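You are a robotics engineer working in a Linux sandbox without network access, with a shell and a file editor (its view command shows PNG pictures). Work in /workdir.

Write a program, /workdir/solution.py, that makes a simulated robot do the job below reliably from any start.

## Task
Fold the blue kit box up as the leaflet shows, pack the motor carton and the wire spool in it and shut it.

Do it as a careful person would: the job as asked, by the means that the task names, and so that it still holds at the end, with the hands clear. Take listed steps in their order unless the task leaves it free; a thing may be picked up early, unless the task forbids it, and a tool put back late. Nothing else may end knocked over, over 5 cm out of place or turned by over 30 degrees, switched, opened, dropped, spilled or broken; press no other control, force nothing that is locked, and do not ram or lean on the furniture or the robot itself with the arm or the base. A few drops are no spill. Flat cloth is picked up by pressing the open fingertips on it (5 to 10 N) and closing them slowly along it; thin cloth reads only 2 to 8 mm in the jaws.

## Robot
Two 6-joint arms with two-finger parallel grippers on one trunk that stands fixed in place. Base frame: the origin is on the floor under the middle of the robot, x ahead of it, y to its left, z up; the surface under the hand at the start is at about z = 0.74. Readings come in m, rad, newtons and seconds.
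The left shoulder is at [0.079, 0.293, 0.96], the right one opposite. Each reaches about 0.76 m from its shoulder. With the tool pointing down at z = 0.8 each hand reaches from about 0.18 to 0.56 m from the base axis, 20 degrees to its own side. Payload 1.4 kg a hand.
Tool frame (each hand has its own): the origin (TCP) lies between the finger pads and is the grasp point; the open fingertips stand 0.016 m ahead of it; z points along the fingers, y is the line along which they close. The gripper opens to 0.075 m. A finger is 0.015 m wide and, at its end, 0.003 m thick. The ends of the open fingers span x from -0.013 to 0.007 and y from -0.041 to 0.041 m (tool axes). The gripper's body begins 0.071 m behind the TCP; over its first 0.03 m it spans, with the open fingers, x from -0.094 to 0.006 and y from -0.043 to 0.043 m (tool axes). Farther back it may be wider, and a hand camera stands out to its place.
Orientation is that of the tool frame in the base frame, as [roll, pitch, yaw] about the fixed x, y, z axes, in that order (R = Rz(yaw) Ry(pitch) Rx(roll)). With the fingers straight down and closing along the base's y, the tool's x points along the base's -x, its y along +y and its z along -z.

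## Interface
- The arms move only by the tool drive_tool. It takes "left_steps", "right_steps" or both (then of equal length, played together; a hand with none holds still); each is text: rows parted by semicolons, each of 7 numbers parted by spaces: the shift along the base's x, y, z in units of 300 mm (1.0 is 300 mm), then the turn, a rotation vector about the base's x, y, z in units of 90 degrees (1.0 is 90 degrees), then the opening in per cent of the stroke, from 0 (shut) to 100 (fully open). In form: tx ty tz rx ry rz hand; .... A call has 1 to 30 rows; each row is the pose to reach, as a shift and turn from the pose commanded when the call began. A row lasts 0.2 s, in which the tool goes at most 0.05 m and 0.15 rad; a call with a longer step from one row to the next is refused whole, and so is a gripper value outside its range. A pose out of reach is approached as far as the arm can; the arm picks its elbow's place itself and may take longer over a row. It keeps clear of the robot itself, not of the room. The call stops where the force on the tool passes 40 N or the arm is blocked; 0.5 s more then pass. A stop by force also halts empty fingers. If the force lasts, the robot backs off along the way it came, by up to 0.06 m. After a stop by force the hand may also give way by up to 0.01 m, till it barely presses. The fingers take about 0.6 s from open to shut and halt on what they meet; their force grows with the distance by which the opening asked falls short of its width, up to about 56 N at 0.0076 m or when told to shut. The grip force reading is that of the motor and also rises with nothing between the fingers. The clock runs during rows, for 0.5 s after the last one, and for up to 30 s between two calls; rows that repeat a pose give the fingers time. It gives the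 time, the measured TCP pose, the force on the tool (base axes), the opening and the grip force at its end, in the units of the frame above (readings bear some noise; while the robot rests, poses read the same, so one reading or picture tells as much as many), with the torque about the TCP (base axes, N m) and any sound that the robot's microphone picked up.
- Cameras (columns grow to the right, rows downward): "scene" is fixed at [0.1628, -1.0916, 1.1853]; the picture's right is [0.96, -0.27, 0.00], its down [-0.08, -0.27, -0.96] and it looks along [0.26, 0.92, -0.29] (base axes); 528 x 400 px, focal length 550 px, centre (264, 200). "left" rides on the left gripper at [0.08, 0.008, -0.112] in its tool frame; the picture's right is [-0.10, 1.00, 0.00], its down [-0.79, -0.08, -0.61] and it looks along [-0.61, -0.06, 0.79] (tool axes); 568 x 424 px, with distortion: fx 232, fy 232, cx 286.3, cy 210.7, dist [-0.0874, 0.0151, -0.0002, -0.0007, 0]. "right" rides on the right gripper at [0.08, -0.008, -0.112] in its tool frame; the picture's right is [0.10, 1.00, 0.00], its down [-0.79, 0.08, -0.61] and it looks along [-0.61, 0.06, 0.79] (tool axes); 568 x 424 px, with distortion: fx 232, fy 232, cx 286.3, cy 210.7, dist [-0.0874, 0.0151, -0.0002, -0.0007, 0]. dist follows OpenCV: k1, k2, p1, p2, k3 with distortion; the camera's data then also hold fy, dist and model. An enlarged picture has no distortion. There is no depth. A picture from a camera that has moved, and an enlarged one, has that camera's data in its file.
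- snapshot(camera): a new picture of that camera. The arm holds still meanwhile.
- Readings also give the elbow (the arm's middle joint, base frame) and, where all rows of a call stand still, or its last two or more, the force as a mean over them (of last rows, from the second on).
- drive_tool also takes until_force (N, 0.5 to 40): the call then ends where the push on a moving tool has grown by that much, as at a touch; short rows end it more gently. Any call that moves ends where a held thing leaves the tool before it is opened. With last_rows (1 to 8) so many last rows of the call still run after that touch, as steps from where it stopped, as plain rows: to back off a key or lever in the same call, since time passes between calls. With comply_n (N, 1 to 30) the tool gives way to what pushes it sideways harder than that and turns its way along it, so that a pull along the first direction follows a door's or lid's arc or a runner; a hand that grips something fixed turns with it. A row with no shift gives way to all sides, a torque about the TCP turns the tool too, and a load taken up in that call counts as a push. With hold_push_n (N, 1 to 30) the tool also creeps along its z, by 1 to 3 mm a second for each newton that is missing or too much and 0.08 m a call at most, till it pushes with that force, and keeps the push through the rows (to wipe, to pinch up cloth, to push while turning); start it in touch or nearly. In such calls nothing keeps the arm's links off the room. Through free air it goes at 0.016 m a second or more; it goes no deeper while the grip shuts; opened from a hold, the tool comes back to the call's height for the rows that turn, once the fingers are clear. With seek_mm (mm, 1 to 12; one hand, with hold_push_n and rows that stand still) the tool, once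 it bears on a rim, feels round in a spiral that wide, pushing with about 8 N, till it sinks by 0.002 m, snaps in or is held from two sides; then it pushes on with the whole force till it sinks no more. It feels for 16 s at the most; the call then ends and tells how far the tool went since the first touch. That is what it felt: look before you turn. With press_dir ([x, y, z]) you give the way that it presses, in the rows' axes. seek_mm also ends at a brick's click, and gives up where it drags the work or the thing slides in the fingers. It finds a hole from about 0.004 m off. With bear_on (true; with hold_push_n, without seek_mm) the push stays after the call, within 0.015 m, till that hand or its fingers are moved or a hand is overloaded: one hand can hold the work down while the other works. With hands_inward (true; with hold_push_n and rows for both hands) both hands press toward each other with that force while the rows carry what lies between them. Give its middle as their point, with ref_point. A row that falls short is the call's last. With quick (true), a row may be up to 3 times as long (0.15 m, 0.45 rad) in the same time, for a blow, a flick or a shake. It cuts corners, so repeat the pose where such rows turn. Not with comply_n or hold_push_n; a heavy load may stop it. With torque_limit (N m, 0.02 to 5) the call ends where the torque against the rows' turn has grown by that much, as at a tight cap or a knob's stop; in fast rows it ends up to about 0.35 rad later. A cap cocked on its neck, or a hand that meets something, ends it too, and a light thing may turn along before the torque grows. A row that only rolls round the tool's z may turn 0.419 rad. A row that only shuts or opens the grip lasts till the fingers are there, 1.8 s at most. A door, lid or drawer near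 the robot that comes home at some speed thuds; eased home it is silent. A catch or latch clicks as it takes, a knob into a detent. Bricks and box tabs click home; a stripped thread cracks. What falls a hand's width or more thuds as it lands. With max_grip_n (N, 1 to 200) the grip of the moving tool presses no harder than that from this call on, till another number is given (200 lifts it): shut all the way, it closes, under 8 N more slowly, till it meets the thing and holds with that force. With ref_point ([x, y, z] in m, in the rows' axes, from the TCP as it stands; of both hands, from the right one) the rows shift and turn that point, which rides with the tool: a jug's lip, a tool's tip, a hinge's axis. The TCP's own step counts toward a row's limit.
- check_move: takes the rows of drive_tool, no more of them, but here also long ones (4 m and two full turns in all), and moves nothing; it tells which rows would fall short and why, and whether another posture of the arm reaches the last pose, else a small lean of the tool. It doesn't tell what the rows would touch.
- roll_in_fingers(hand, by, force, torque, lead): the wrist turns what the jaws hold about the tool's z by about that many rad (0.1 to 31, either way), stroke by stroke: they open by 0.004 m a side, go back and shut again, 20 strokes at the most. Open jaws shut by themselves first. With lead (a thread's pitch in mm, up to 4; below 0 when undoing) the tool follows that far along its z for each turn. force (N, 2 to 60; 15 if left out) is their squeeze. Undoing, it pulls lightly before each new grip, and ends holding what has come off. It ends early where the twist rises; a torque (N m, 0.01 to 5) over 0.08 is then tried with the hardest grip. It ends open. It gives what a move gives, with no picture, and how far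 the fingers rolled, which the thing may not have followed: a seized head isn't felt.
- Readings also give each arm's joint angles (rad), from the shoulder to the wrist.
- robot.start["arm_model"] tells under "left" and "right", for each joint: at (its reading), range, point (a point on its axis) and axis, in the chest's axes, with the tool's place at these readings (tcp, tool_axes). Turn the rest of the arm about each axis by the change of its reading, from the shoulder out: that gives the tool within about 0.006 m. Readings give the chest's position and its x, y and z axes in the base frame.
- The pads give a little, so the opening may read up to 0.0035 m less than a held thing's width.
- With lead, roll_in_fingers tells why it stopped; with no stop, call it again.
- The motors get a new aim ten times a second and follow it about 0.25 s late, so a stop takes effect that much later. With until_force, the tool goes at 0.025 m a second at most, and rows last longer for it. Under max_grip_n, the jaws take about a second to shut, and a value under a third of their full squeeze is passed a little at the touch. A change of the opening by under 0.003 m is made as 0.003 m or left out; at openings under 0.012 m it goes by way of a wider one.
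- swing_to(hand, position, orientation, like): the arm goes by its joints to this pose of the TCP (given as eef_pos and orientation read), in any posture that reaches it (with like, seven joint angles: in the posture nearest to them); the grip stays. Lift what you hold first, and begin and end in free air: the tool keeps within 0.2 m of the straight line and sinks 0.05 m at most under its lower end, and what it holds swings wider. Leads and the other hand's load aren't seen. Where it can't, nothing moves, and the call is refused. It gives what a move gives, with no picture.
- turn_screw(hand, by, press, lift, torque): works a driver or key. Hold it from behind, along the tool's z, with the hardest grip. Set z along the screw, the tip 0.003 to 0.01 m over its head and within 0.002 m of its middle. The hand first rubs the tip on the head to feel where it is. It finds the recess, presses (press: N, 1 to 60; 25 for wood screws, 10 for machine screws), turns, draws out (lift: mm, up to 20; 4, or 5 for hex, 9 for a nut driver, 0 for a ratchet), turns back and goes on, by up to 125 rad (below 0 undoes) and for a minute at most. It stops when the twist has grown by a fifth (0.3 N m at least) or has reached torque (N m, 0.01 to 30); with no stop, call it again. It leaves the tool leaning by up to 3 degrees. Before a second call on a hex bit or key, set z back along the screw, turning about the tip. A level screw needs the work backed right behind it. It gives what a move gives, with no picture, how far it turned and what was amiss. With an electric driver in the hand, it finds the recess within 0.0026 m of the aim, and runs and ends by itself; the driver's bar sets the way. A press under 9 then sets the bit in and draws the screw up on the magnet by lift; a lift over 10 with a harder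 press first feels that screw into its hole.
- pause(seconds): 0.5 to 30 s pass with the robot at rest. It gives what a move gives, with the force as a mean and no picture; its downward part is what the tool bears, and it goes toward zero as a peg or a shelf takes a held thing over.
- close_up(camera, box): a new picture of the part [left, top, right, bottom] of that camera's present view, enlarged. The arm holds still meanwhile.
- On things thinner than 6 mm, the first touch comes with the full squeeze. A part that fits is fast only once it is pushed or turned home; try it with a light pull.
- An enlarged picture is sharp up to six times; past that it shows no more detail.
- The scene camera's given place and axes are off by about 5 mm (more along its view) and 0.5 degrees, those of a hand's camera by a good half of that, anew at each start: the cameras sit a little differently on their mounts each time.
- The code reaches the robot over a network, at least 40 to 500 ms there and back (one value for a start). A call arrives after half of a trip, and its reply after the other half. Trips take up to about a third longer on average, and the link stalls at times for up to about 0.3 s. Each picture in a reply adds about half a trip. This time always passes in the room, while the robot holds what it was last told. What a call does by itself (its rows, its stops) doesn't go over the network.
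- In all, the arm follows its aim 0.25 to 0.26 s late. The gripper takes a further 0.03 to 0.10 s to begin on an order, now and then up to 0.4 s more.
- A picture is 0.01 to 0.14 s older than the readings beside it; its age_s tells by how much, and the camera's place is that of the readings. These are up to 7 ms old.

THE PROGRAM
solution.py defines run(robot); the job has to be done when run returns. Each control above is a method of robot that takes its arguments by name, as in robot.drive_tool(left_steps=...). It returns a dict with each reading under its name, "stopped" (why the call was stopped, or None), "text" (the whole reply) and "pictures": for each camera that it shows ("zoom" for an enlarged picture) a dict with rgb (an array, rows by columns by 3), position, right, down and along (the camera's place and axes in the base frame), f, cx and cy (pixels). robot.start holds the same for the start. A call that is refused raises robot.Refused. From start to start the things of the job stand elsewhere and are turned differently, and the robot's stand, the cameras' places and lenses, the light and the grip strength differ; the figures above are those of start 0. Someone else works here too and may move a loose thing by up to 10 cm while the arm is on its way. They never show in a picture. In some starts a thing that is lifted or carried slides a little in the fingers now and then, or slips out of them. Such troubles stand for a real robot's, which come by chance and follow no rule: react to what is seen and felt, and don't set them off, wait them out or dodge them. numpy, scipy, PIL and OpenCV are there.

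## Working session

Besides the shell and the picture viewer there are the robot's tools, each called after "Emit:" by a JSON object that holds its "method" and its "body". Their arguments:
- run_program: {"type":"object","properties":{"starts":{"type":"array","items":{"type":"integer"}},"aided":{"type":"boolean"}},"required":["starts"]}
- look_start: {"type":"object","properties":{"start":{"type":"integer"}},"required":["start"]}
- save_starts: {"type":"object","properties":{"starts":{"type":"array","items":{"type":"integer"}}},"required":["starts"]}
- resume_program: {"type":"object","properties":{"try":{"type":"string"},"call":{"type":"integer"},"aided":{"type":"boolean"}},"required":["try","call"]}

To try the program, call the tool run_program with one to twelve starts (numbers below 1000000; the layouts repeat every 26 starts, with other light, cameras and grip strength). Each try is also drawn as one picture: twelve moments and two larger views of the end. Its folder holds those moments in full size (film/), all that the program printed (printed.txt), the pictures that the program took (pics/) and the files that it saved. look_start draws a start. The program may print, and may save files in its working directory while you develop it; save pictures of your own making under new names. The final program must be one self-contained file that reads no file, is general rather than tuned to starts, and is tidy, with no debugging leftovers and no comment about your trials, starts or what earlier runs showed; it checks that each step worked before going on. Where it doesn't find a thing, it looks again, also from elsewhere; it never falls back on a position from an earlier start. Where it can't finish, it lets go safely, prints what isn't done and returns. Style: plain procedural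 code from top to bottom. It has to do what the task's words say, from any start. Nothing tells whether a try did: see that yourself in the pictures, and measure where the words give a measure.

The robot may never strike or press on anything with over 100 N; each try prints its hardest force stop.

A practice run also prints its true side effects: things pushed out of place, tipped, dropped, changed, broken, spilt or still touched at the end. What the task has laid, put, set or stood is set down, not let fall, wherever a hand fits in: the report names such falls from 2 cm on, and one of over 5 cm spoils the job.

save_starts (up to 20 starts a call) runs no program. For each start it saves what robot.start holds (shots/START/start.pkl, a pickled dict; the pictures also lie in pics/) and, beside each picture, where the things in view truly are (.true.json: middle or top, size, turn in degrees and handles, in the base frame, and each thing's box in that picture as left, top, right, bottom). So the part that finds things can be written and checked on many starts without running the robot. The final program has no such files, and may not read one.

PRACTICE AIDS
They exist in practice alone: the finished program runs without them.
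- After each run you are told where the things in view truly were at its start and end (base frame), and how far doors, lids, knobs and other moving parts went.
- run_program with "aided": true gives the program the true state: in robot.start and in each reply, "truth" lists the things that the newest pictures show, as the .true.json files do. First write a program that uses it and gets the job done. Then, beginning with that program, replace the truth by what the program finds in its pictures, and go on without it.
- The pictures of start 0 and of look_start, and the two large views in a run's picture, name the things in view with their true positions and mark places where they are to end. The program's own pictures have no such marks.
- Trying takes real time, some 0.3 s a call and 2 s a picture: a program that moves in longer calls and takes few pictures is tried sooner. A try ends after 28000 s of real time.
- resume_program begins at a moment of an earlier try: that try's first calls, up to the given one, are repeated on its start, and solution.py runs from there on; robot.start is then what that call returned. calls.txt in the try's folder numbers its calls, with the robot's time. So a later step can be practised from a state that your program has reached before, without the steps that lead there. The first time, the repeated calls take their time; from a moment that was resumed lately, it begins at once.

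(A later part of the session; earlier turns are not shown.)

```bash
cd /workdir && cat src/e_steps.py
```

```text
# ---------------------------------------------------------------- the steps

# Places of the box, as x, y and heading, at which the arms can reach what each step needs.
LENGTHWISE = 385, 0, 0
CROSSWISE = 405, -20, 88
LID_TO_LEFT_ARM = 430, -55, 103
LID_AWAY = 420, -60, 55


def find_blank():
    for hand in HAND:
        park(hand)
    found = 0
    for hand in HAND:
        for x, y, wedge in ((440, 50, 0), (440, -30, -50), (480, 120, 20), (400, -100, 0)):
            travel(hand, viewpoint(np.array([x, y * hand, TABLE]), wedge * hand, 20, -45 * hand, 340))
            if look(hand, moved=3 if found else 60, tipped=0, distance=190, angle=70):
                found += 1
                if found % 2 == 0:
                    break
        park(hand)
    return found >= 3


def set_aside(name):
    """Move an item out of the way of the blank, close over the table."""
    hand, spot = ITEMS[name].hand, ITEMS[name].aside
    locate(name)
    if length(S.items[name][:2] - spot) > 45 and pick(name):
        put(name, over_table(hand, spot, 19), over_table(hand, spot, 3))
        locate(name)
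    park(hand)
    return length(S.items[name][:2] - spot) <= 45


def lay_straight():
    """Drag the blank into place with a fingertip on each of its sides."""
    inspect(RIGHT, tipped=0)
    if not is_at(LENGTHWISE):
        park(RIGHT)
        start, way = S.state[-3:].copy(), LENGTHWISE - S.state[-3:]
        spots = {hand: (np.array([-55, 108 * hand, 0]), np.eye(3), 0) for hand in HAND}
        axes = {hand: over_table(hand, to_base(spots[hand])[0], 0, lean=10)[1] for hand in HAND}

        def fingers(share, height):
            place = start + way * [min(1, 1.5 * share), min(1, 1.5 * share), share]
            return {hand: [(carried(spots[hand], place)[0] + height * Z, axes[hand], 0)] for hand in HAND}

        for hand, poses in fingers(0, 60).items():
            travel(hand, poses[0])
        move_together(fingers(0, 12))
        move_together(fingers(0, -4), step=8)
        count = int(max(length(way[:2]) / 15, abs(way[2]) / 7)) + 1
        for share in np.minimum(1, np.arange(1, count + 5) / count):
            move_together(fingers(share, -4), step=10)
            errors = [correct(hand, fingers(share, -4)[hand][0], (1, 1, 0), 0.7, 30) for hand in HAND]
            if share == 1 and max(errors) < 4:
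                break
        for hand in HAND:
            relax(hand)
        move_together({hand: [shifted(fingertip(hand), height * Z, 0) for height in (2, 70)] for hand in HAND})
        S.state[-3:] = LENGTHWISE
        park(LEFT)
        inspect(RIGHT, tipped=0, moved=20)
    return is_at(LENGTHWISE)


def calibrate():
    """Look at the blank in many postures, which tells how each arm departs from its readings."""
    views = ((0, 15, -45), (55, 25, -20), (10, 45, -90), (-60, 45, -130), (-140, 30, -45), (-100, 20, -90),
             (-90, 40, 10), (-20, 35, 40))
    found = {}
    for hand in (RIGHT, LEFT):
        found[hand] = 0
        for wedge, lean, towards in views:
            travel(hand, viewpoint(box_frame()[1] + 20 * U, wedge * hand, lean, towards * hand))
            found[hand] += look(hand, moved=0.1, tipped=0)
        park(hand)
    return min(found.values()) >= 5


def lever_blank():
    """With the left side held down, catch the right edge on a finger pad and flick it up, so that it stays raised."""
    def finger(v, z):
        axes = upright(0, 10, 90)
        return np.array([-20, v, z]) + 38.7 * axes[:, 1], axes, STROKE

    travel(RIGHT, finger(-155, 45))
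    move(RIGHT, finger(-145, -6), step=8)
    move(RIGHT, finger(-110, -4), step=4)
    arc = [finger(86.5 - 216.5 * cos(a) + 20 * cos(a / 2), 4 + 216.5 * sin(a) - 20 * sin(a / 2))
           for a in (10, 21, 33, 42)]
    move(RIGHT, *arc, *arc[-1:] * 5, *arc[-2::-1], finger(-150, 45), step=145, quick=True)
    move(RIGHT, finger(-150, 90))
    inspect(RIGHT, tipped=4)


def side_pose(side, angle):
    return on_panel(HAND[side] + " side", angle, 5, 16, U, 25)


def take_side(side):
    name = HAND[side] + " side"
    if S.angles[name] < 40:
        return 32 * scoop(side, name, 5, U, 43)
    grasp(side, side_pose(side, S.angles[name]))
    return S.angles[name] * holds_card(side)


def fold_right_side():
    """Fold the right side up; lifting the blank by it first also starts the left side's crease."""
    inspect(LEFT, "left side", "right side")
    if not hold_down(LEFT, (-10, 112, CARD), force=14):
        return False
    if S.angles["right side"] < 10:
        lever_blank()
    if not take_side(RIGHT):
        return False

    def lifted(tilt, angle):
        return shifted(side_pose(RIGHT, angle), 173 * np.array([0, 1 - cos(tilt), sin(tilt)]))

    move(RIGHT, *(lifted(*pair) for pair in ((10, 40), (20, 50), (30, 60), (36, 70))), dwell=2)
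    withdraw(LEFT)
    move(RIGHT, *(lifted(*pair) for pair in ((24, 70), (12, 75), (0, 80))))
    overfold(RIGHT, "right side", lambda angle: side_pose(RIGHT, angle), 80, 140, 80, 7)
    S.angles["left side"] = 16
    park(RIGHT)
    inspect(LEFT, "right side", "left side")
    return S.angles["right side"] > 70 and S.angles["left side"] > 8


def fold_left_side():
    park(LEFT)
    inspect(RIGHT, "left side")
    if not hold_down(RIGHT, (10, -40, CARD)):
        return False
    angle = take_side(LEFT)
    if not angle:
        return False
    withdraw(RIGHT)
    overfold(LEFT, "left side", lambda angle: side_pose(LEFT, angle), angle, 140, 80, 7)
    park(LEFT)
    inspect(RIGHT, "left side")
    return S.angles["left side"] > 70


def square_side(side):
    """Fold a side still farther with the other hand, which reaches it from across the base."""
    name, hand = HAND[side] + " side", -side
    park(side)
    inspect(hand, name)

    def pose_at(angle):
        return on_panel(name, angle, -10, 24, U, np.interp(angle, [80, 140], [18, 4]))

    grasp(hand, pose_at(S.angles[name]))
    if not holds_card(hand):
        return False
    overfold(hand, name, pose_at, S.angles[name], 152, 86, 4)
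    inspect(hand, name)
    return S.angles[name] > 76


def roll_flap(hand, name, along, radius, toward, first, last, flip=False, slant=90):
    """Pinch an ear or a wing with the fingers along its crease, and fold it by rolling the wrist."""
    def pose_at(angle):
        return on_panel(name, angle, along, radius, toward, slant, flip=flip)

    first = max(first, S.angles[name])
    grasp(hand, (pose_at(S.angles[name])[0], pose_at(first)[1], 0), 40 + (first - S.angles[name]) / 2.5, 75)
    if not holds_card(hand):
        return False
    overfold(hand, name, pose_at, first, last, 0.58 * last)
    return True


def fold_front_ear(side):
    name = HAND[side] + " front ear"
    inspect(-side, name)
    if not hold_down(-side, (150, -55 * side, CARD)):
        return False
    if not roll_flap(side, name, 106 * side, 35, -side * V, 36, 160, slant=100):
        return False
    inspect(side, name)
    withdraw(-side)
    return S.angles[name] > 84


def turn_crosswise():
    """Turn the box by its right side; tipping it forward meanwhile starts the front wall's crease."""
    park(LEFT)
    inspect(RIGHT, "front")

    def pose_at(angle):
        return on_panel("right side", angle, -10, 16, U, 12)

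    angle = S.angles["right side"]
    grasp(RIGHT, pose_at(angle))
    if not holds_card(RIGHT):
        return False
    relax(RIGHT)
    way = ((10, 0), (18, 0.1), (20, 0.3), (20, 0.5), (20, 0.7), (22, 0.85), (27, 1))
    poses = [carried(pitched(pose_at(angle + share * (95 - angle)), pitch), CROSSWISE, share) for pitch, share in way]
    move(RIGHT, *poses)
    correct(RIGHT, poses[-1], (1, 1, 0))
    S.state[-3:] = CROSSWISE
    move(RIGHT, pitched(pose_at(95), 27), dwell=2)
    move(RIGHT, *(pitched(pose_at(95), pitch) for pitch in (15, 7, 0)))
    let_go(RIGHT, 40)
    S.angles["front"] = 10
    inspect(RIGHT, "front", moved=20)
    return is_at(CROSSWISE, 25, 7) and S.angles["front"] > 6


def crease_front_wall():
    """Raise the front wall by the inner wall's edge, then fold the inner wall over."""
    def pose_at(front, inner):
        return on_panel("inner", inner - 8, 10, 14, -V, 28, others={"front": front, "top": 8})

    inspect(LEFT, "front")
    if not hold_down(LEFT, (55, 0, CARD), upright(-80, 45, -165)):
        return False
    if S.angles["front"] + S.angles["inner"] < 40:
        scoop(RIGHT, "inner", 10, -V, 44.5)
    else:
        grasp(RIGHT, pose_at(S.angles["front"], S.angles["top"] + S.angles["inner"]))
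    if not holds_card(RIGHT):
        return False
    relax(RIGHT)
    move(RIGHT, *(shifted(pose_at(angle, 12), angle / 7 * U) for angle in (30, 50, 70, 90, 98)), dwell=3)
    move(RIGHT, pose_at(80, 10), pose_at(58, 10), shifted(pose_at(40, 45), -5 * Z),
         shifted(pose_at(22, 80), (-4, 0, -10)))
    withdraw(LEFT)
    move(RIGHT, *(shifted(pose_at(front, inner), -14 * Z) for front, inner in ((10, 115), (4, 145))), dwell=3)
    move(RIGHT, pose_at(22, 105), pose_at(35, 72))
    let_go(RIGHT)
    S.angles.update(front=35, top=2, inner=65)
    inspect(RIGHT, "front", "inner")
    return S.angles["front"] > 28 and S.angles["top"] + S.angles["inner"] > 50


def straddle(u, z, lean, gap):
    """The open right hand astride the front wall, given by the tip of the finger that stays outside."""
    axes = upright(-90, lean, 0)
    return np.array([u, -39, z]) + gap / 2 * axes[:, 1], axes, gap


def holds_wall():
    return 7 < jaw_gap(RIGHT) < 13


def touch_ridge():
    """Feel for the narrow ridge of the rolled wall with the left fingertip; gives the pose that rests on it."""
    for u in (-71, -76, -66):
        ridge = np.array([u, 70, 50]), upright(160, 28, -115), 0
        relax(LEFT)
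        move(LEFT, shifted(fingertip(LEFT), max(0, 62 - fingertip(LEFT)[0][2]) * Z, 0))
        settle(LEFT, shifted(ridge, 6 * Z), 1.5)
        push(LEFT, ridge, -4 * Z)
        if length(fingertip(LEFT)[0] - ridge[0]) < 5:
            return ridge
    return None


def press_tabs_home():
    """Bear on the ridge harder and harder, while the right hand keeps the wall loosely together and slides down it."""
    beside = np.array([10, 120, 120]), upright(-150, 35, -125), 0
    above = np.array([-58, 90, 85]), upright(160, 28, -115), 0
    move(LEFT, beside)
    look(LEFT, tipped=1)
    travel(LEFT, above)
    ridge, grip = touch_ridge(), shifted(fingertip(RIGHT), gap=0)
    for force in (14, 23, 26, 29, 32) if ridge else ():
        push(LEFT, ridge, -force * Z, dwell=force / 20)
        if force > 20 and not S.clicks:
            push(RIGHT, grip, -force / 3 * Z, dwell=1.4, max_grip_n=1)
        if S.clicks or fingertip(LEFT)[0][2] < 30:
            break
    push(RIGHT, grip, -3 * Z)
    relax(LEFT)
    move(LEFT, shifted(fingertip(LEFT), gap=0), shifted(above, (-10, -15, -20)), above, step=20)
    travel(LEFT, beside)


def lock_front_wall():
    """Curl the wall over the ears between the open jaws, then press its top down until the tabs click home."""
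    lift = [straddle(u, z, 46, 43) for u, z in ((-160, 90), (-155, 31), (-110, 31), (-92, 29))]
    curl = [straddle(-78, *row) for row in ((27, 46, 43), (24, 42, 43), (19, 37, 42), (15, 32, 39), (14, 27, 34),
                                            (14, 22, 29), (14, 17, 24), (14, 7, 17), (14, 0, 12))]
    inspect(LEFT)
    if not hold_down(LEFT, (55, 0, CARD), upright(-80, 45, -165)):
        return False
    travel(RIGHT, lift[0])
    settle(RIGHT, lift[1], 3)
    move(RIGHT, *lift[2:], step=15)
    for pose in curl:
        push(RIGHT, pose, (4, 0, -3))
        if correct(RIGHT, pose, (0, 0.5, 1), 0.7) > 3:
            move(RIGHT, pose)
    set_jaws(RIGHT, 0, 1)
    relax(RIGHT)
    push(RIGHT, shifted(fingertip(RIGHT), gap=0), -3 * Z, dwell=1, max_grip_n=3)
    rolled = {"front": 90, "top": 57, "inner": 121, "left side": 90, "right side": 90,
              "left front ear": 90, "right front ear": 90}
    S.angles.update(rolled)
    S.locked = {"base", *rolled}
    if holds_wall():
        rise(LEFT)
    for _ in range(2):
        if holds_wall() and not S.clicks:
            press_tabs_home()
    if not S.clicks:
        relax(RIGHT)
        move(RIGHT, *curl[::-1], *lift[::-1], step=8, max_grip_n=200)
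        S.angles.update(front=50, top=28, inner=75)
        S.locked = {"base"}
        return False
    park(LEFT)
    let_go(RIGHT, 40, 85)
    S.angles.update(top=80, inner=99)
    return True


def fold_back_ear(side):
    name = HAND[side] + " back ear"
    park(LEFT)
    inspect(RIGHT, name)
    if not hold_down(RIGHT, (-62, 10, 44), upright(-90, 50, 0)):
        return False
    if not roll_flap(LEFT, name, 106.5 * side, 36 if side == LEFT else 41, -side * V, 20 * (side == LEFT), 162,
                     flip=side == RIGHT):
        return False
    inspect(LEFT, name)
    rise(RIGHT, 100)
    return S.angles[name] > 84


def behind_lid(angle, radius):
    """The left fingertip on the outside of the lid, where that and the back wall stand in one plane."""
    point = np.array([76.5 + radius * cos(angle) + 7 * sin(angle), 10, 1.5 + radius * sin(angle) - 7 * cos(angle)])
    return point, upright(-90, 90 - min(angle + 27, 60), 180), 0


def reach_under_lid():
    pose = behind_lid(9, 172)
    travel(LEFT, shifted(pose, (95, 0, 130)))
    move(LEFT, shifted(pose, (80, 0, 12)), shifted(pose, (50, 0, 3)), pose)


def raise_back_wall():
    """Tip the box forward, so that a finger gets under the lid, and push lid and back wall upright."""
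    park(LEFT)
    if not take_box(LID_TO_LEFT_ARM):
        return False
    inspect(LEFT, "back", aim=(80, 0, 40))
    move(RIGHT, pitched(WALL_GRIP, 16))
    reach_under_lid()
    move(RIGHT, shifted(WALL_GRIP, -14 * Z))
    arc = ((25, 180), (45, 190), (70, 190), (85, 170), (92, 140), (98, 120), (106, 110))
    move(LEFT, *(behind_lid(*pair) for pair in arc), step=20, dwell=4)
    move(LEFT, *(behind_lid(*pair) for pair in ((90, 150), (70, 200), (60, 260))))
    S.angles.update(back=42, lid=7)
    inspect(LEFT, "back", aim=(100, 0, 90))
    return S.angles["back"] > 28


def fold_wing(side):
    name = HAND[side] + " wing"
    if not roll_flap(LEFT, name, 228, 24, -U, 15 * (side == LEFT), 150):
        return False
    inspect(LEFT, name, aim=(100, 0, 90))
    return S.angles[name] > 76


def fold_lid_flap():
    """Bring the lid down by its flap, fold that over against the table, and raise the lid again."""
    def pose_at(back, flap, lid=0):
        return on_panel("flap", flap, 25, 16, -V, 15, others={"back": back, "lid": lid})

    back, flap = S.angles["back"], S.angles["flap"]
    grasp(LEFT, pose_at(back, flap, S.angles["lid"]))
    if not holds_card(LEFT):
        return False
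    relax(LEFT)
    move(LEFT, *(pose_at(back * (1 - share), flap + share * (80 - flap)) for share in (0.25, 0.5, 0.75, 1)))
    move(LEFT, *(shifted(pose_at(0, angle), -5 * Z) for angle in steps(80, 139)), dwell=4)
    move(LEFT, pose_at(0, 110), pose_at(5, 85), pose_at(20, 80), pose_at(48, 76), dwell=3)
    move(LEFT, pose_at(26, 80))
    let_go(LEFT)
    S.angles.update(back=20, lid=6, flap=77)
    inspect(LEFT, "back", "flap", aim=(100, 0, 60))
    return S.angles["flap"] > 62


def move_box(place):
    park(LEFT)
    if S.arm[RIGHT].command[2] == 0 and 6 < jaw_gap(RIGHT) < 13:
        let_go(RIGHT, 40, 85)
    take_box(place)
    let_go(RIGHT, 40, 85)
    inspect(RIGHT)
    return is_at(place, 20, 6)


def pack(name):
    """Carry an item close over the table, lift it just over the wall and set it down in the box."""
    hand = ITEMS[name].hand
    inspect(hand)
    park(-hand)
    if not pick(name):
        return False
    spot, outside = ((10, 35, 0), (0, 150, 0)) if hand == LEFT else ((-5, -38, 0), (-135, -38, 0))
    rotation, origin = box_frame()
    spot, outside, wedge = origin + rotation @ spot, origin + rotation @ outside, S.state[-1] - 90
    put(name, *(over_table(hand, point, height, wedge)
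                for point, height in ((outside, 19), (outside, 62), (spot, 62), (spot, 5))))
    travel(hand, backed(over_table(hand, spot, 0, gap=STROKE), 150))
    place = find_item(hand, name, spot, 40, CARD)
    park(hand)
    return place is not None


def on_lid(angle):
    """The left fingertip on the middle of the lid, where the back wall is upright."""
    point = np.array([76.5 - 80 * sin(angle) + 6 * cos(angle), 10, 45 + 80 * cos(angle) + 6 * sin(angle)])
    return point, upright(-90, 90 - min(50 + 0.6 * angle, 75), 180), 0


def on_flap(lid, flap):
    """The right fingertip on the outside of the lid's flap."""
    rotation, shift = fold({**S.angles, "back": 90, "lid": lid, "flap": flap})["flap"]
    return rotation @ [283, 10, -4] + shift, upright(-90, 45, 0), 0


def lid_angle():
    """How far the lid is down, going by the height of the left fingertip on it."""
    return np.degrees(np.arccos(np.clip((fingertip(LEFT)[0][2] - 50.5) / 80, -1, 1)))


def shut_lid():
    """Push the lid over with the left hand, while the right one stops the box and then tucks the flap in."""
    inspect(RIGHT, "back")
    stop = np.array([-85, 10, 6]), upright(-90, 25, 0), 0
    travel(RIGHT, shifted(stop, (-15, 0, 80)))
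    move(RIGHT, shifted(stop, (-8, 0, 8)))
    settle(RIGHT, stop)
    reach_under_lid()
    move(LEFT, *(behind_lid(*pair) for pair in ((30, 172), (50, 172), (70, 170), (85, 150), (92, 130))), step=20)
    move(LEFT, *(shifted(on_lid(angle), -angle / 6 * U) for angle in (10, 25, 40, 55, 65)), step=15)
    move(RIGHT, shifted(stop, (-20, 0, 14)), (np.array([-115, 10, 70]), upright(-90, 45, 0), 0))
    settle(LEFT, on_lid(68), 2.5, (0.3, 0, 1), 30)
    S.angles.update({"back": 90, "lid": lid_angle(), "left wing": 86, "right wing": 86})
    look(RIGHT, tipped=1)
    for flap in (70, 88, 100, 108):
        settle(RIGHT, on_flap(lid_angle(), flap), 3, limit=30, step=10)
    for _ in range(8):
        angle = min(lid_angle() + 4, 82)
        poses = {LEFT: [on_lid(angle)], RIGHT: [on_flap(angle, 105)]}
        move_together(poses, step=6)
        correct(LEFT, poses[LEFT][0], (0, 0, 1), limit=45)
        correct(RIGHT, poses[RIGHT][0], gain=0.6, limit=30)
        if lid_angle() > 78:
            break
    relax(RIGHT)
    away = fingertip(RIGHT)
    move(RIGHT, shifted(away, (-15, 0, 14), 0), shifted(away, (-55, 0, 60), 0), step=10)
    for angle in (84, 87, 90, 92, 92, 92):
        if lid_angle() < 91:
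            S.arm[LEFT].bias[2] *= 0.8
            move(LEFT, on_lid(angle), step=5)
            correct(LEFT, on_lid(angle), (0, 0, 1), 0.6, 45)
    wait(LEFT, 3)
    withdraw(LEFT)
    S.angles.update(lid=90, flap=88)
    inspect(RIGHT, "lid")
    park(RIGHT)
    return S.angles["lid"] > 85


STEPS = [
    ("find the blank", find_blank),
    ("move the carton out of the way", lambda: set_aside("carton")),
    ("move the spool out of the way", lambda: set_aside("spool")),
    ("lay the blank straight", lay_straight),
    ("calibrate the hands", calibrate),
    ("fold the right side up", fold_right_side),
    ("fold the left side up", fold_left_side),
    ("square the right side", lambda: square_side(RIGHT)),
    ("square the left side", lambda: square_side(LEFT)),
    ("fold the left front ear in", lambda: fold_front_ear(LEFT)),
    ("fold the right front ear in", lambda: fold_front_ear(RIGHT)),
    ("turn the box", turn_crosswise),
    ("fold the front wall up", crease_front_wall),
    ("roll the front wall over and lock it", lock_front_wall),
    ("fold the left back ear in", lambda: fold_back_ear(LEFT)),
    ("fold the right back ear in", lambda: fold_back_ear(RIGHT)),
    ("fold the back wall up", raise_back_wall),
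    ("fold the left wing", lambda: fold_wing(LEFT)),
    ("fold the right wing", lambda: fold_wing(RIGHT)),
    ("fold the lid's flap", fold_lid_flap),
    ("turn the box for packing", lambda: move_box(LID_AWAY)),
    ("pack the carton", lambda: pack("carton")),
    ("pack the spool", lambda: pack("spool")),
    ("turn the box for shutting", lambda: move_box(LID_TO_LEFT_ARM)),
    ("shut the lid", shut_lid),
]


def clear_hands():
    """Let go of whatever is held, and take both hands off the work."""
    for hand in HAND:
        if jaw_gap(hand) > 1 and S.arm[hand].command[2] == 0:
            let_go(hand, min(STROKE, jaw_gap(hand) + 25))
        withdraw(hand)


def attempt(step):
    for _ in range(3):
        if step():
            return True
        clear_hands()
    return False


def run(robot):
    begin(robot)
    for number, (_, step) in enumerate(STEPS):
        try:
            done = attempt(step)
        except (Unfinished, robot.Refused) as reason:
            print(f"Stopped: {reason}")
            clear_hands()
            done = False
        if not done:
            print("Not done: " + "; ".join(text for text, _ in STEPS[number:]))
            return
    print("The box is folded, packed and shut.")
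```

```bash
cd /workdir && cat dev/harness.py dev/b.sh dev/lg.sh dev/x2.py; ls; ls runs 2>/dev/null | tail -30
```

```text
# ---- dev harness
import pickle, time, sys, traceback
np.set_printoptions(precision=1, suppress=True, linewidth=220)
_LOG = open('log.txt', 'w'); _T = {}; _N = [0]
_SH = {'left side':'sL','right side':'sR','left front ear':'feL','right front ear':'feR','left back ear':'beL','right back ear':'beR','front':'fr','top':'top','inner':'in','back':'bk','flap':'flap','lid':'lid','left wing':'wL','right wing':'wR'}
_TN = {'front wall':'front','wall top':'top','inner wall':'inner','back wall':'back','lid flap':'flap','left lid wing':'left wing','right lid wing':'right wing'}
def say(*a): print(*a, file=_LOG, flush=True)
class _Robot:
    def __init__(s, r): s.r = r; s.start = r.start; s.Refused = r.Refused; s.up(r.start)
    def up(s, rep):
        for t in rep.get('truth', []): _T[t['name']] = t
        _T['fresh'] = [t['name'] for t in rep.get('truth', [])]
    def __getattr__(s, k):
        def f(**kw):
            _N[0] += 1; rep = getattr(s.r, k)(**kw); s.up(rep)
            if k == 'drive_tool':
                odd = [l for l in rep['text'].split('\n') if ': [' not in l and not l.startswith(('time','left_','right_','truth','stops so far'))] + ([rep['stopped'][:90]] if rep['stopped'] and 'stopped in' not in rep['text'] else [])
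                if odd: say('   !', _N[0], ' | '.join(odd)[:200])
            return rep
        return f
def _true():
    A = {_TN.get(k[13:], k[13:]): t['now'] for k, t in _T.items() if k != 'fresh' and 'now' in t and k in _T['fresh']}
    t = _T.get('blue kit box')
    return (None, A, 0) if t is None else (np.r_[np.array(t['centre'][:2]) * 1e3, wrap(t['yaw'] + 90)], A, t['tilt'])
def _state():
    p, A, tilt = _true()
    if p is None: return ''
    d = p - S.state[-3:] - getattr(S, 'off', 0); d[:2] = (box_frame()[0].T @ np.r_[d[:2], 0])[:2]
    last = getattr(S, 'lastA', {}); ch = {k: a for k, a in A.items() if abs(a - last.get(k, 0)) >= 1.5}; S.lastA = {**last, **ch}
    return 'box(%.0f,%.0f,%.0f,t%.0f) ' % (*d, tilt) + ' '.join('%s=%.0f' % (_SH[k], a) for k, a in ch.items())
sys.path.insert(0, '/workdir/dev'); from coll import clearance
def _gap():
    g = clearance(forward, joints(LEFT), joints(RIGHT)); return 'GAP %.0f' % g if g < 0 else ''
_mt = move_together
def move_together(paths, **o):
    low = {h: min(inverse(h, *motor_pose(h, p, joints(h))[0][:2], joints(h))[1] for p in ps[-1:] + ps[:1]) for h, ps in paths.items()}
    ok = _mt(paths, **o)
    for h, ps in paths.items():
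        say(' ', _N[0], HAND[h][0], '%.0f %.0f %.0f' % tuple(ps[-1][0]), '> %.0f %.0f %.0f' % tuple(fingertip(h)[0]), 'b%.0f,%.0f,%.0f' % tuple(box_frame()[0].T @ S.arm[h].bias) if length(S.arm[h].bias) > 0 else '',
            'F%.0f,%.0f,%.0f' % tuple(box_frame()[0].T @ reading(h, 'force')), 'g%.0f' % jaw_gap(h), _state(), '' if ok else 'CUT', 'REACH %.2f' % low[h] if low[h] < 0.04 else '', _gap())
    return ok
_tr = travel
def travel(h, pose, **o):
    mg = inverse(h, *motor_pose(h, pose)[0][:2])[1]; ok = _tr(h, pose, **o)
    say(' ', _N[0], HAND[h][0], 'travel %.0f %.0f %.0f' % tuple(pose[0]), '> %.0f %.0f %.0f' % tuple(fingertip(h)[0]), _state(), '' if ok else 'CUT', 'REACH %.2f' % mg if mg < 0.04 else '', _gap())
    return ok
_dr = drive; _CALLS = open('calls.pkl', 'wb')
def drive(*a, **o):
    ok = _dr(*a, **o); pickle.dump((_N[0], pickle.dumps({k: v for k, v in vars(S).items() if k != 'robot'})), _CALLS); _CALLS.flush(); return ok
_sj = set_jaws
def set_jaws(h, gap, *a, **o):
    ok = _sj(h, gap, *a, **o); say(' ', _N[0], HAND[h][0], 'jaws %.0f > %.1f' % (gap, jaw_gap(h)), _state()); return ok
_mb = match_box; _F = []
def match_box(*a):
    f = _mb(*a); _F.append('%d/%.2f%s' % (f.count, f.quality, '' if f.trusted else '?')); return f
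_lk = look
def look(h, *unknown, **o):
    _F.clear(); n = _N[0] + 1; keep = {k: v for k, v in vars(S).items() if k != 'robot'}
    keep = pickle.dumps((keep, h, unknown, o, n)); t0 = time.process_time()
    ok = _lk(h, *unknown, **o); p, A, tilt = _true(); e = ''
    pickle.dump((keep, p, A), _LOOKS); _LOOKS.flush()
    if p is not None:
        if o.get('moved') == 0.1: S.off = p - S.state[-3:]
        e = 'err %s ' % (S.state[-3:] - p + getattr(S, 'off', 0)) + ' '.join('%s %.0f/%.0f' % (_SH[k], S.angles[k], a) for k, a in A.items() if abs(S.angles[k] - a) > 3 or k in unknown)
    else: e = ' '.join('%s %.0f' % (_SH[k], S.angles[k]) for k in unknown)
    say('LOOK', n, HAND[h][0], *_F, 'ok' if ok else 'FAILED', S.state[-3:], e, 'cpu%.1f' % (time.process_time() - t0))
    return ok
_fi = find_item
def find_item(h, name, *a):
    r = _fi(h, name, *a); t = _T.get('motor carton' if name == 'carton' else 'wire spool')
    say('ITEM', _N[0], name, r, '%.2f c%.2f' % (S.match[0], S.match[4]), 'true %s z%.0f t%s' % (np.r_[np.array(t['centre'][:2]) * 1e3, t['yaw']] - getattr(S, 'off', 0), t['centre'][2] * 1e3, t['tilt']) if t else '')
    return r
def zoom(point=(0, 0, 30), size=350):
    c = S.scene; d = to_base((np.array(point, float), np.eye(3), 0))[0] / 1e3 - c['position']; z = d @ c['along']
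    u = c['cx'] + c['f'] * (d @ c['right']) / z; v = c['cy'] + c['f'] * (d @ c['down']) / z; w = c['f'] * size / 1e3 / z / 2; hh = w * 400 / 528
    S.robot.close_up(camera='scene', box=[int(max(0, u - w)), int(max(0, v - hh)), int(min(528, u + w)), int(min(400, v + hh))])
_LOOKS = open('looks.pkl', 'wb')
def run(robot):
    r = _Robot(robot); first = 0; t0 = time.time()
    if RESUME:
        if RESUME[1] > 40:
            f = open('/workdir/runs/%s/calls.pkl' % RESUME[0], 'rb')
            while _N[0] != RESUME[1]: _N[0], keep = pickle.load(f)
            keep = pickle.loads(keep); first = STOP - 1; STEPS[first] = ('exp', exp)
        else: keep, first, _N[0] = pickle.load(open('/workdir/runs/%s/stage%02d.pkl' % RESUME, 'rb'))
        vars(S).update(keep); S.robot = r
        if not hasattr(S, 'locked'):
            S.locked = {'base'}
            if S.clicks: S.angles.update({'front': 90, 'top': 80, 'inner': 99, 'left side': 90, 'right side': 90, 'left front ear': 90, 'right front ear': 90}); S.locked |= {'front', 'top', 'inner', 'left side', 'right side', 'left front ear', 'right front ear'}
        for a in S.arm.values(): vars(a).setdefault('push', np.zeros(3)); vars(a).setdefault('adrift', True)
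        S.reply = {**S.reply, **{k: v for k, v in robot.start.items() if k.startswith(('left', 'right'))}}
    else:
        begin(r); S.scene = {k: v for k, v in robot.start['pictures']['scene'].items() if k != 'rgb'}
        S.reply = {k: v for k, v in S.reply.items() if k != 'pictures'}
    summary = []
    for number, (text, step) in list(enumerate(STEPS))[first:STOP]:
        pickle.dump(({k: v for k, v in vars(S).items() if k != 'robot'}, number, _N[0]), open('stage%02d.pkl' % number, 'wb'))
        say('#### stage', number, text, 'call', _N[0], 'time', S.reply['time'], 'real %.0f' % (time.time() - t0)); tries = [0]
        def counted():
            tries[0] += 1
            if tries[0] > 1: say('#### again', number, 'call', _N[0])
            if tries[0] > TRIES: raise Unfinished('dev limit')
            return step()
        try: done = attempt(counted)
        except Exception as e:
            say(traceback.format_exc()); print('stage', number, repr(e)[:150]); done = False
        if tries[0] > 1: summary.append('%d x%d' % (number, tries[0]))
        if not done: print('FAILED stage', number, text, 'call', _N[0]); break
    else:
        number += 1
        pickle.dump(({k: v for k, v in vars(S).items() if k != 'robot'}, number, _N[0]), open('stage%02d.pkl' % number, 'wb'))
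    say('#### end', number, 'call', _N[0], 'time', S.reply['time'], 'real %.0f' % (time.time() - t0))
    print('end', number, 'calls', _N[0], 'retries', summary)
# usage: b.sh STOP TRIES [run stage] [extra.py]   builds the dev program;  b.sh final builds the final one
cd /workdir
python - "$@" <<'P'
import sys,glob,pickle
src="\n\n".join(open(f).read() for f in sorted(glob.glob('src/[a-y]_*.py')))
a=sys.argv[1:]
if a[0]!='final':
    extra=''
    if a[-1].endswith('.py'): extra=open(a.pop()).read()
    res=(a[2],int(a[3])) if len(a)>2 else None
    src+="\nSTOP=%d; TRIES=%d; RESUME=%r\n"%(int(a[0]),int(a[1]),res)+open('dev/harness.py').read()+"\n"+extra
    if res and res[1]<=40: print('resume',res[0],'call',pickle.load(open('runs/%s/stage%02d.pkl'%res,'rb'))[2])
else:
    src=src.replace("    S.match = max(matches)\n","")
compile(src,'s','exec'); open('solution.py','w').write(src)
P
# lg.sh [run-glob] [from-stage] [to-stage]
d=$(ls -d /workdir/runs/${1:-*}* | tail -1); sed -n "/#### stage ${2:-[0-9]*} /,/#### stage ${3:-99} /p" $d/log.txt | grep -v '^  File\|^    [a-zr~^]\|^      \|^Traceback' | sed 's/  */ /g; s/box(\(-\?[01],\)\{3\}t0)//' | cut -c1-170
def lagsay(h):
    c = S.arm[h].command; q = joints(h); p, R = read_pose(h)
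    say('   lag', c[0] - p, '%.0f' % length(c[0] - p), np.degrees(to_rotvec(c[1] @ R.T)), 'dq', 100 * (inverse(h, *c[:2], q)[0] - q))
def exp():
    pose = np.array([55, 0, 3.]), upright(-80, 45, -165), 0
    relax(LEFT)
    for f in (15, 20, 23, 26, 29, 32):
        ok = push(LEFT, pose, (0, 0, -f), dwell=2); lagsay(LEFT)
        if not ok: break
    rise(LEFT); lagsay(LEFT)
    c = S.arm[LEFT].command
    S.reply = S.robot.swing_to(hand='left', position=list(c[0] / 1e3), orientation=list(Rotation.from_matrix(c[1]).as_euler('xyz')))
    say(S.reply['text'][:300], S.reply['time']); lagsay(LEFT)
    move(LEFT, shifted(pose, 50 * Z)); lagsay(LEFT)
    move(LEFT, shifted(pose, 80 * Z)); lagsay(LEFT)
    move(LEFT, shifted(pose, 8 * Z)); lagsay(LEFT)
    push(LEFT, pose, (0, 0, -20)); lagsay(LEFT)
    for i in range(2):
        drive({LEFT: [S.arm[LEFT].command]}, dwell=5, hold_push_n=30, press_dir=[0, 0, -1]); say(S.reply['text'][:400]); lagsay(LEFT); say(reading(LEFT, 'force'))
    wait(LEFT, 1); say(reading(LEFT, 'force'))
    return True
dev
pics
runs
shots
solution.py
src
start0
053_start14
054_start14
055_start14
056_start14
057_start14
058_start14
058_start20
058_start3
058_start7
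059_start14
060_start14
061_start14
062_start14
063_start14
064_start14
065_start14
066_start14
067_start14
068_start14
069_start14
070_start14
071_start14
072_start14
073_start14
074_start14
075_start14
076_start14
077_start14
078_start14
079_start14
```

```bash
cd /workdir && grep -n "def \|^[A-Z]" dev/e48.py | head -50; grep -ln "tuck\|on_lid" dev/*.py
```

```text
1:def run(robot):
```

```bash
cd /workdir && sh dev/lg.sh 079 24; for r in 054 055 056 057; do echo == $r; ls runs/${r}_start14; tail -25 runs/${r}_start14/printed.txt | cut -c1-220; done
```

```text
#### stage 24 shut the lid call 505 time 879.8 real 50
 506 r travel -68 83 106 > -67 83 104  
LOOK 507 r 283/0.83 ok [431.3 -56.7 102.8] err [ 1.8 -0.1 -0.4] in 99/104 top 80/75 flap 85/79 bk 13/13 cpu0.7
 508 r travel -100 10 86 > -98 11 87 box(1,2,0,t0) 
 509 r -93 10 14 > -96 7 16 F0,-1,1 g0 box(1,2,0,t0) 
 510 r -85 10 6 > -86 9 9 F-1,-0,1 g0 box(1,2,0,t0) 
 511 r -85 10 6 > -85 10 5 b1,1,-3 F-0,5,1 g0 box(1,2,0,t0) 
 512 l travel 342 10 151 > 343 10 153 box(1,2,0,t0) 
 513 l 247 10 21 > 250 9 20 F0,0,-2 g0 box(1,2,0,t0) 
 514 l 79 10 132 > 84 10 132 F3,3,-1 g0 box(-7,0,0,t0) lid=10 bk=78 
 515 l -4 10 84 > 5 8 88 F7,5,0 g0 box(-7,0,0,t0) wL=87 lid=56 beR=91 bk=91 wR=87 
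 516 r -115 10 70 > -111 10 69 b1,1,-3 F0,-2,-1 g0 box(-8,1,0,t0) 
 517 l 5 10 81 > 2 8 85 F-3,-2,1 g0 box(-8,-0,0,t0) lid=60 
 518 l 5 10 81 > 1 8 83 b1,-0,-4 F-2,-3,2 g0 box(-8,-0,0,t0) lid=61 
LOOK 519 r 77/0.55 10/0.06? ok [432. -64.5 102.9] err [-1.5 0.1 -0.4] in 99/104 top 80/75 flap 84/79 cpu0.4
 520 r -71 10 91 > -73 11 84 b1,1,-3 F-3,-6,-2 g0  
 521 r -71 10 91 > -71 11 87 b2,0,3 F-1,-1,-0 g0  
 522 r -71 10 91 > -70 11 91 b2,-1,6 F0,-0,-1 g0  
 523 r -67 10 86 > -68 10 90 b2,-1,6 F-0,-1,-0 g0  
 524 r -67 10 86 > -67 9 89 b3,-0,2 F-1,-5,0 g0  flap=82 
 525 r -67 10 86 > -67 10 86 b3,0,-1 F-1,-2,1 g0  flap=86 
 526 r -63 10 83 > -64 9 84 b3,0,-1 F-1,-3,-0 g0  flap=92 
 527 r -61 10 82 > -61 9 82 b3,0,-1 F-2,0,0 g0  flap=98 
 528 l 3 10 77 > 8 7 79 b1,-0,-4 F4,2,1 g0  flap=100 lid=64 
 528 r -64 10 73 > -62 9 74 b3,0,-1 F-2,-4,0 g0  
 529 l 2 10 74 > 5 7 74 b1,-0,-5 F2,-0,1 g0  lid=68 
 529 r -65 10 66 > -64 10 66 b2,1,-2 F-0,1,1 g0  
 530 l -0 10 69 > 4 7 69 b1,-0,-6 F2,0,2 g0  flap=98 lid=72 
 530 r -66 10 57 > -66 10 57 b1,1,-2 F-1,1,1 g0  
 531 l -1 10 64 > 2 7 65 b1,-0,-6 F2,-0,2 g0  lid=75 
 531 r -67 10 49 > -67 10 49 b1,1,-2 F1,2,1 g0  
 532 r -122 10 109 > -120 11 105 F1,0,-1 g0  flap=96 
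 533 l -2 10 59 > 2 7 65 b1,-0,-5 F2,0,3 g0  
 534 l -3 10 55 > 0 8 60 b1,-0,-7 F2,-0,4 g0  lid=79 
 535 l -3 10 51 > -1 7 53 b1,-0,-7 F2,2,3 g0  flap=94 lid=85 
 536 l -4 10 48 > -1 7 52 b1,-0,-7 F1,1,2 g0  
 537 l -4 10 48 > -2 8 52 b1,-0,-7 F1,-0,2 g0  
 538 l -4 10 48 > -2 8 50 b1,-0,-7 F3,2,2 g0  lid=87 
 540 l -2 8 85 > 1 10 80 F1,-0,0 g0 box(-2,-1,0,t0) flap=80 beL=90 lid=73 beR=89 bk=84 
 541 l travel 378 18 150 > 375 17 146  wL=85 beL=88 lid=52 bk=52 wR=84 
 542 r travel -68 83 106 > -69 82 105  
LOOK 543 r 115/0.59 47/0.17? ok [435.6 -65.4 102.6] err [ 2.1 0.1 -0.7] in 99/104 top 80/75 flap 88/80 beL 92/88 lid 90/52 bk 95/52 cpu1.2
 544 r travel -206 154 150 > -203 155 146 box(0,2,1,t0) 
#### end 25 call 544 time 938.7 real 79
== 054
calls.txt
cmds.pkl
film
film.png
log.txt
pics
printed.txt
solution.py
== 055
calls.txt
cmds.pkl
film
film.png
log.txt
pics
printed.txt
solution.py
== 056
calls.txt
cmds.pkl
film
film.png
log.txt
pics
printed.txt
solution.py
== 057
calls.txt
cmds.pkl
film
film.png
log.txt
pics
printed.txt
solution.py
```

```bash
cd /workdir && cat dev/e48.py; echo; cat dev/e47.py; echo; cat dev/e46.py
```

```text
def run(robot):
    b=C(robot,{h:np.zeros(22) for h in ('left','right')}); rng=np.random.default_rng(int(robot.start['left_eef_pos'][0]*1e4)); D=[]
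    c=b.c+b.Rb@[0.03,0,0]; world(b)
    for s in (1,-1):
        park(b,-s,400); h=HN[s]; A=b.A[h]; n=0
        while n<18:
            R=wedge(rng.uniform(-130,130),rng.uniform(0,50),rng.uniform(-180,180)); p=c+[rng.uniform(-.13,.1),rng.uniform(-.14,.14),rng.uniform(0.07,0.16)]
            if p[0]<0.29: continue
            pc=p-R@TIP+R@[0.08,0,-0.112]; al=R@[-0.61,0,0.79]; d=(c-pc)/np.linalg.norm(c-pc)
            if d@al<0.85 or pc[2]<0.86 or (p-R@[0.094,0,0.09])[2]<0.83 or min(pc[0],(p-R[:,2]*0.2)[0])<0.25: continue
            q,e=A.ik(p-R@TIP,R)
            if e>1e-3 or np.min(np.minimum(q-A.rng[:,0],A.rng[:,1]-q))<0.15: continue
            q0=b.q(h); way=[(*A.fk(q0+(q-q0)*t),50) for t in np.linspace(0,1,7)[1:]]
            if min(w[0][2] for w in way)<0.815: continue
            r=b.go(**{h:way},astep=0.135); n+=1; ok='out of reach' not in r['text']
            cmd=[x for x in b.cmd[h]]; r=robot.snapshot(camera=h)
            D.append(dict(h=h,cmd=cmd,ok=ok,q0=q0,pic=r['pictures'][h],read={k:v for k,v in r.items() if k.startswith(h)},small=[]))
            for k in range(3):
                q0=b.q(h); r=b.go(**{h:[(b.cmd[h][0]+rng.normal(0,0.006,3),None,None)]}); D[-1]['small'].append((q0,list(b.cmd[h]),{k:v for k,v in r.items() if k.startswith(h)}))
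        q0=b.q(h); q=A.ik(np.array([0.35,s*0.3,0.9]),DOWN)[0]; b.go(**{h:[(*A.fk(q0+(q-q0)*t),50) for t in np.linspace(0,1,7)[1:]]})
    pickle.dump(dict(start=robot.start,data=D),open('cal.pkl','wb'))

def run(robot):
    b=resume(robot,56); b.see((0,0,60),0.3); b.setbox()
    def rel(h,d): p,R,g=b.cmd[h]; return [(p+b.Rb@np.array(d)/1e3,R,g)]
    def go(**k):
        r=b.go(**{h:rel(h,d) for h,d in k.items()},step=0.008); b.upd(r); b.say(k,[b.tip(h)[0].round(0) for h in k],[(b.Rb.T@r[h+'_force']).round(0) for h in k],b.state(),said(r))
    go(left=(-2,0,-10),right=(0,0,6)); look(b,'',(-30,0,40),0.3)
    go(left=(0,0,-10),right=(0,0,4)); look(b,'',(-30,0,40),0.3)
    go(right=(-25,0,15)); go(right=(-30,0,30)); look(b,'',(-30,0,40),0.3)
    for i in range(4): go(left=(0,0,-10))
    wait(b,2,'left'); look(b,'pressed',(0,0,30),0.3)
    go(left=(8,0,55)); go(left=(0,0,60)); look(b,'free',(0,0,30),0.3); b.last=robot.pause(seconds=20); look(b,'later',(0,0,30),0.3)

def run(robot):
    b=resume(robot,55); b.see((0,0,60),0.3); b.setbox()
    w=onflap(70,77,n=12); b.mv(right=[([-105,10,20],ry(-25)@wedge(-90),0),([-115,10,70],w[1],0)])
    off=servo(b,dict(left=[onlid(70,du=-3)]),extra=2,cap=25,tol=3); b.see((0,0,60),0.3); b.setbox()
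    off['right']=np.zeros(3)
    for l,f in ((70,75),(70,88),(70,100),(72,103),(76,103),(80,100)):
        off=servo(b,dict(left=[onlid(l,du=-3)],right=[onflap(l,f)]),off,cap=40,gain=0.7); look(b,'',(-30,0,60),0.3)
    b.mv(right=[([-120,10,70],w[1],0)])
    for l in (86,92,100,108):
        p,R,g=onlid(l); r=b.mv(left=[(p+off['left']*[1,1,0],R,g)]); b.say(said(r))
    wait(b,3,'left'); look(b,'pressed',(0,0,30),0.3)
    b.mv(left=[(p+30*Z,R,g),(p+150*Z,R,g)]); look(b,'free',(0,0,30),0.3); robot.pause(seconds=10); look(b,'later',(0,0,30),0.3)
```

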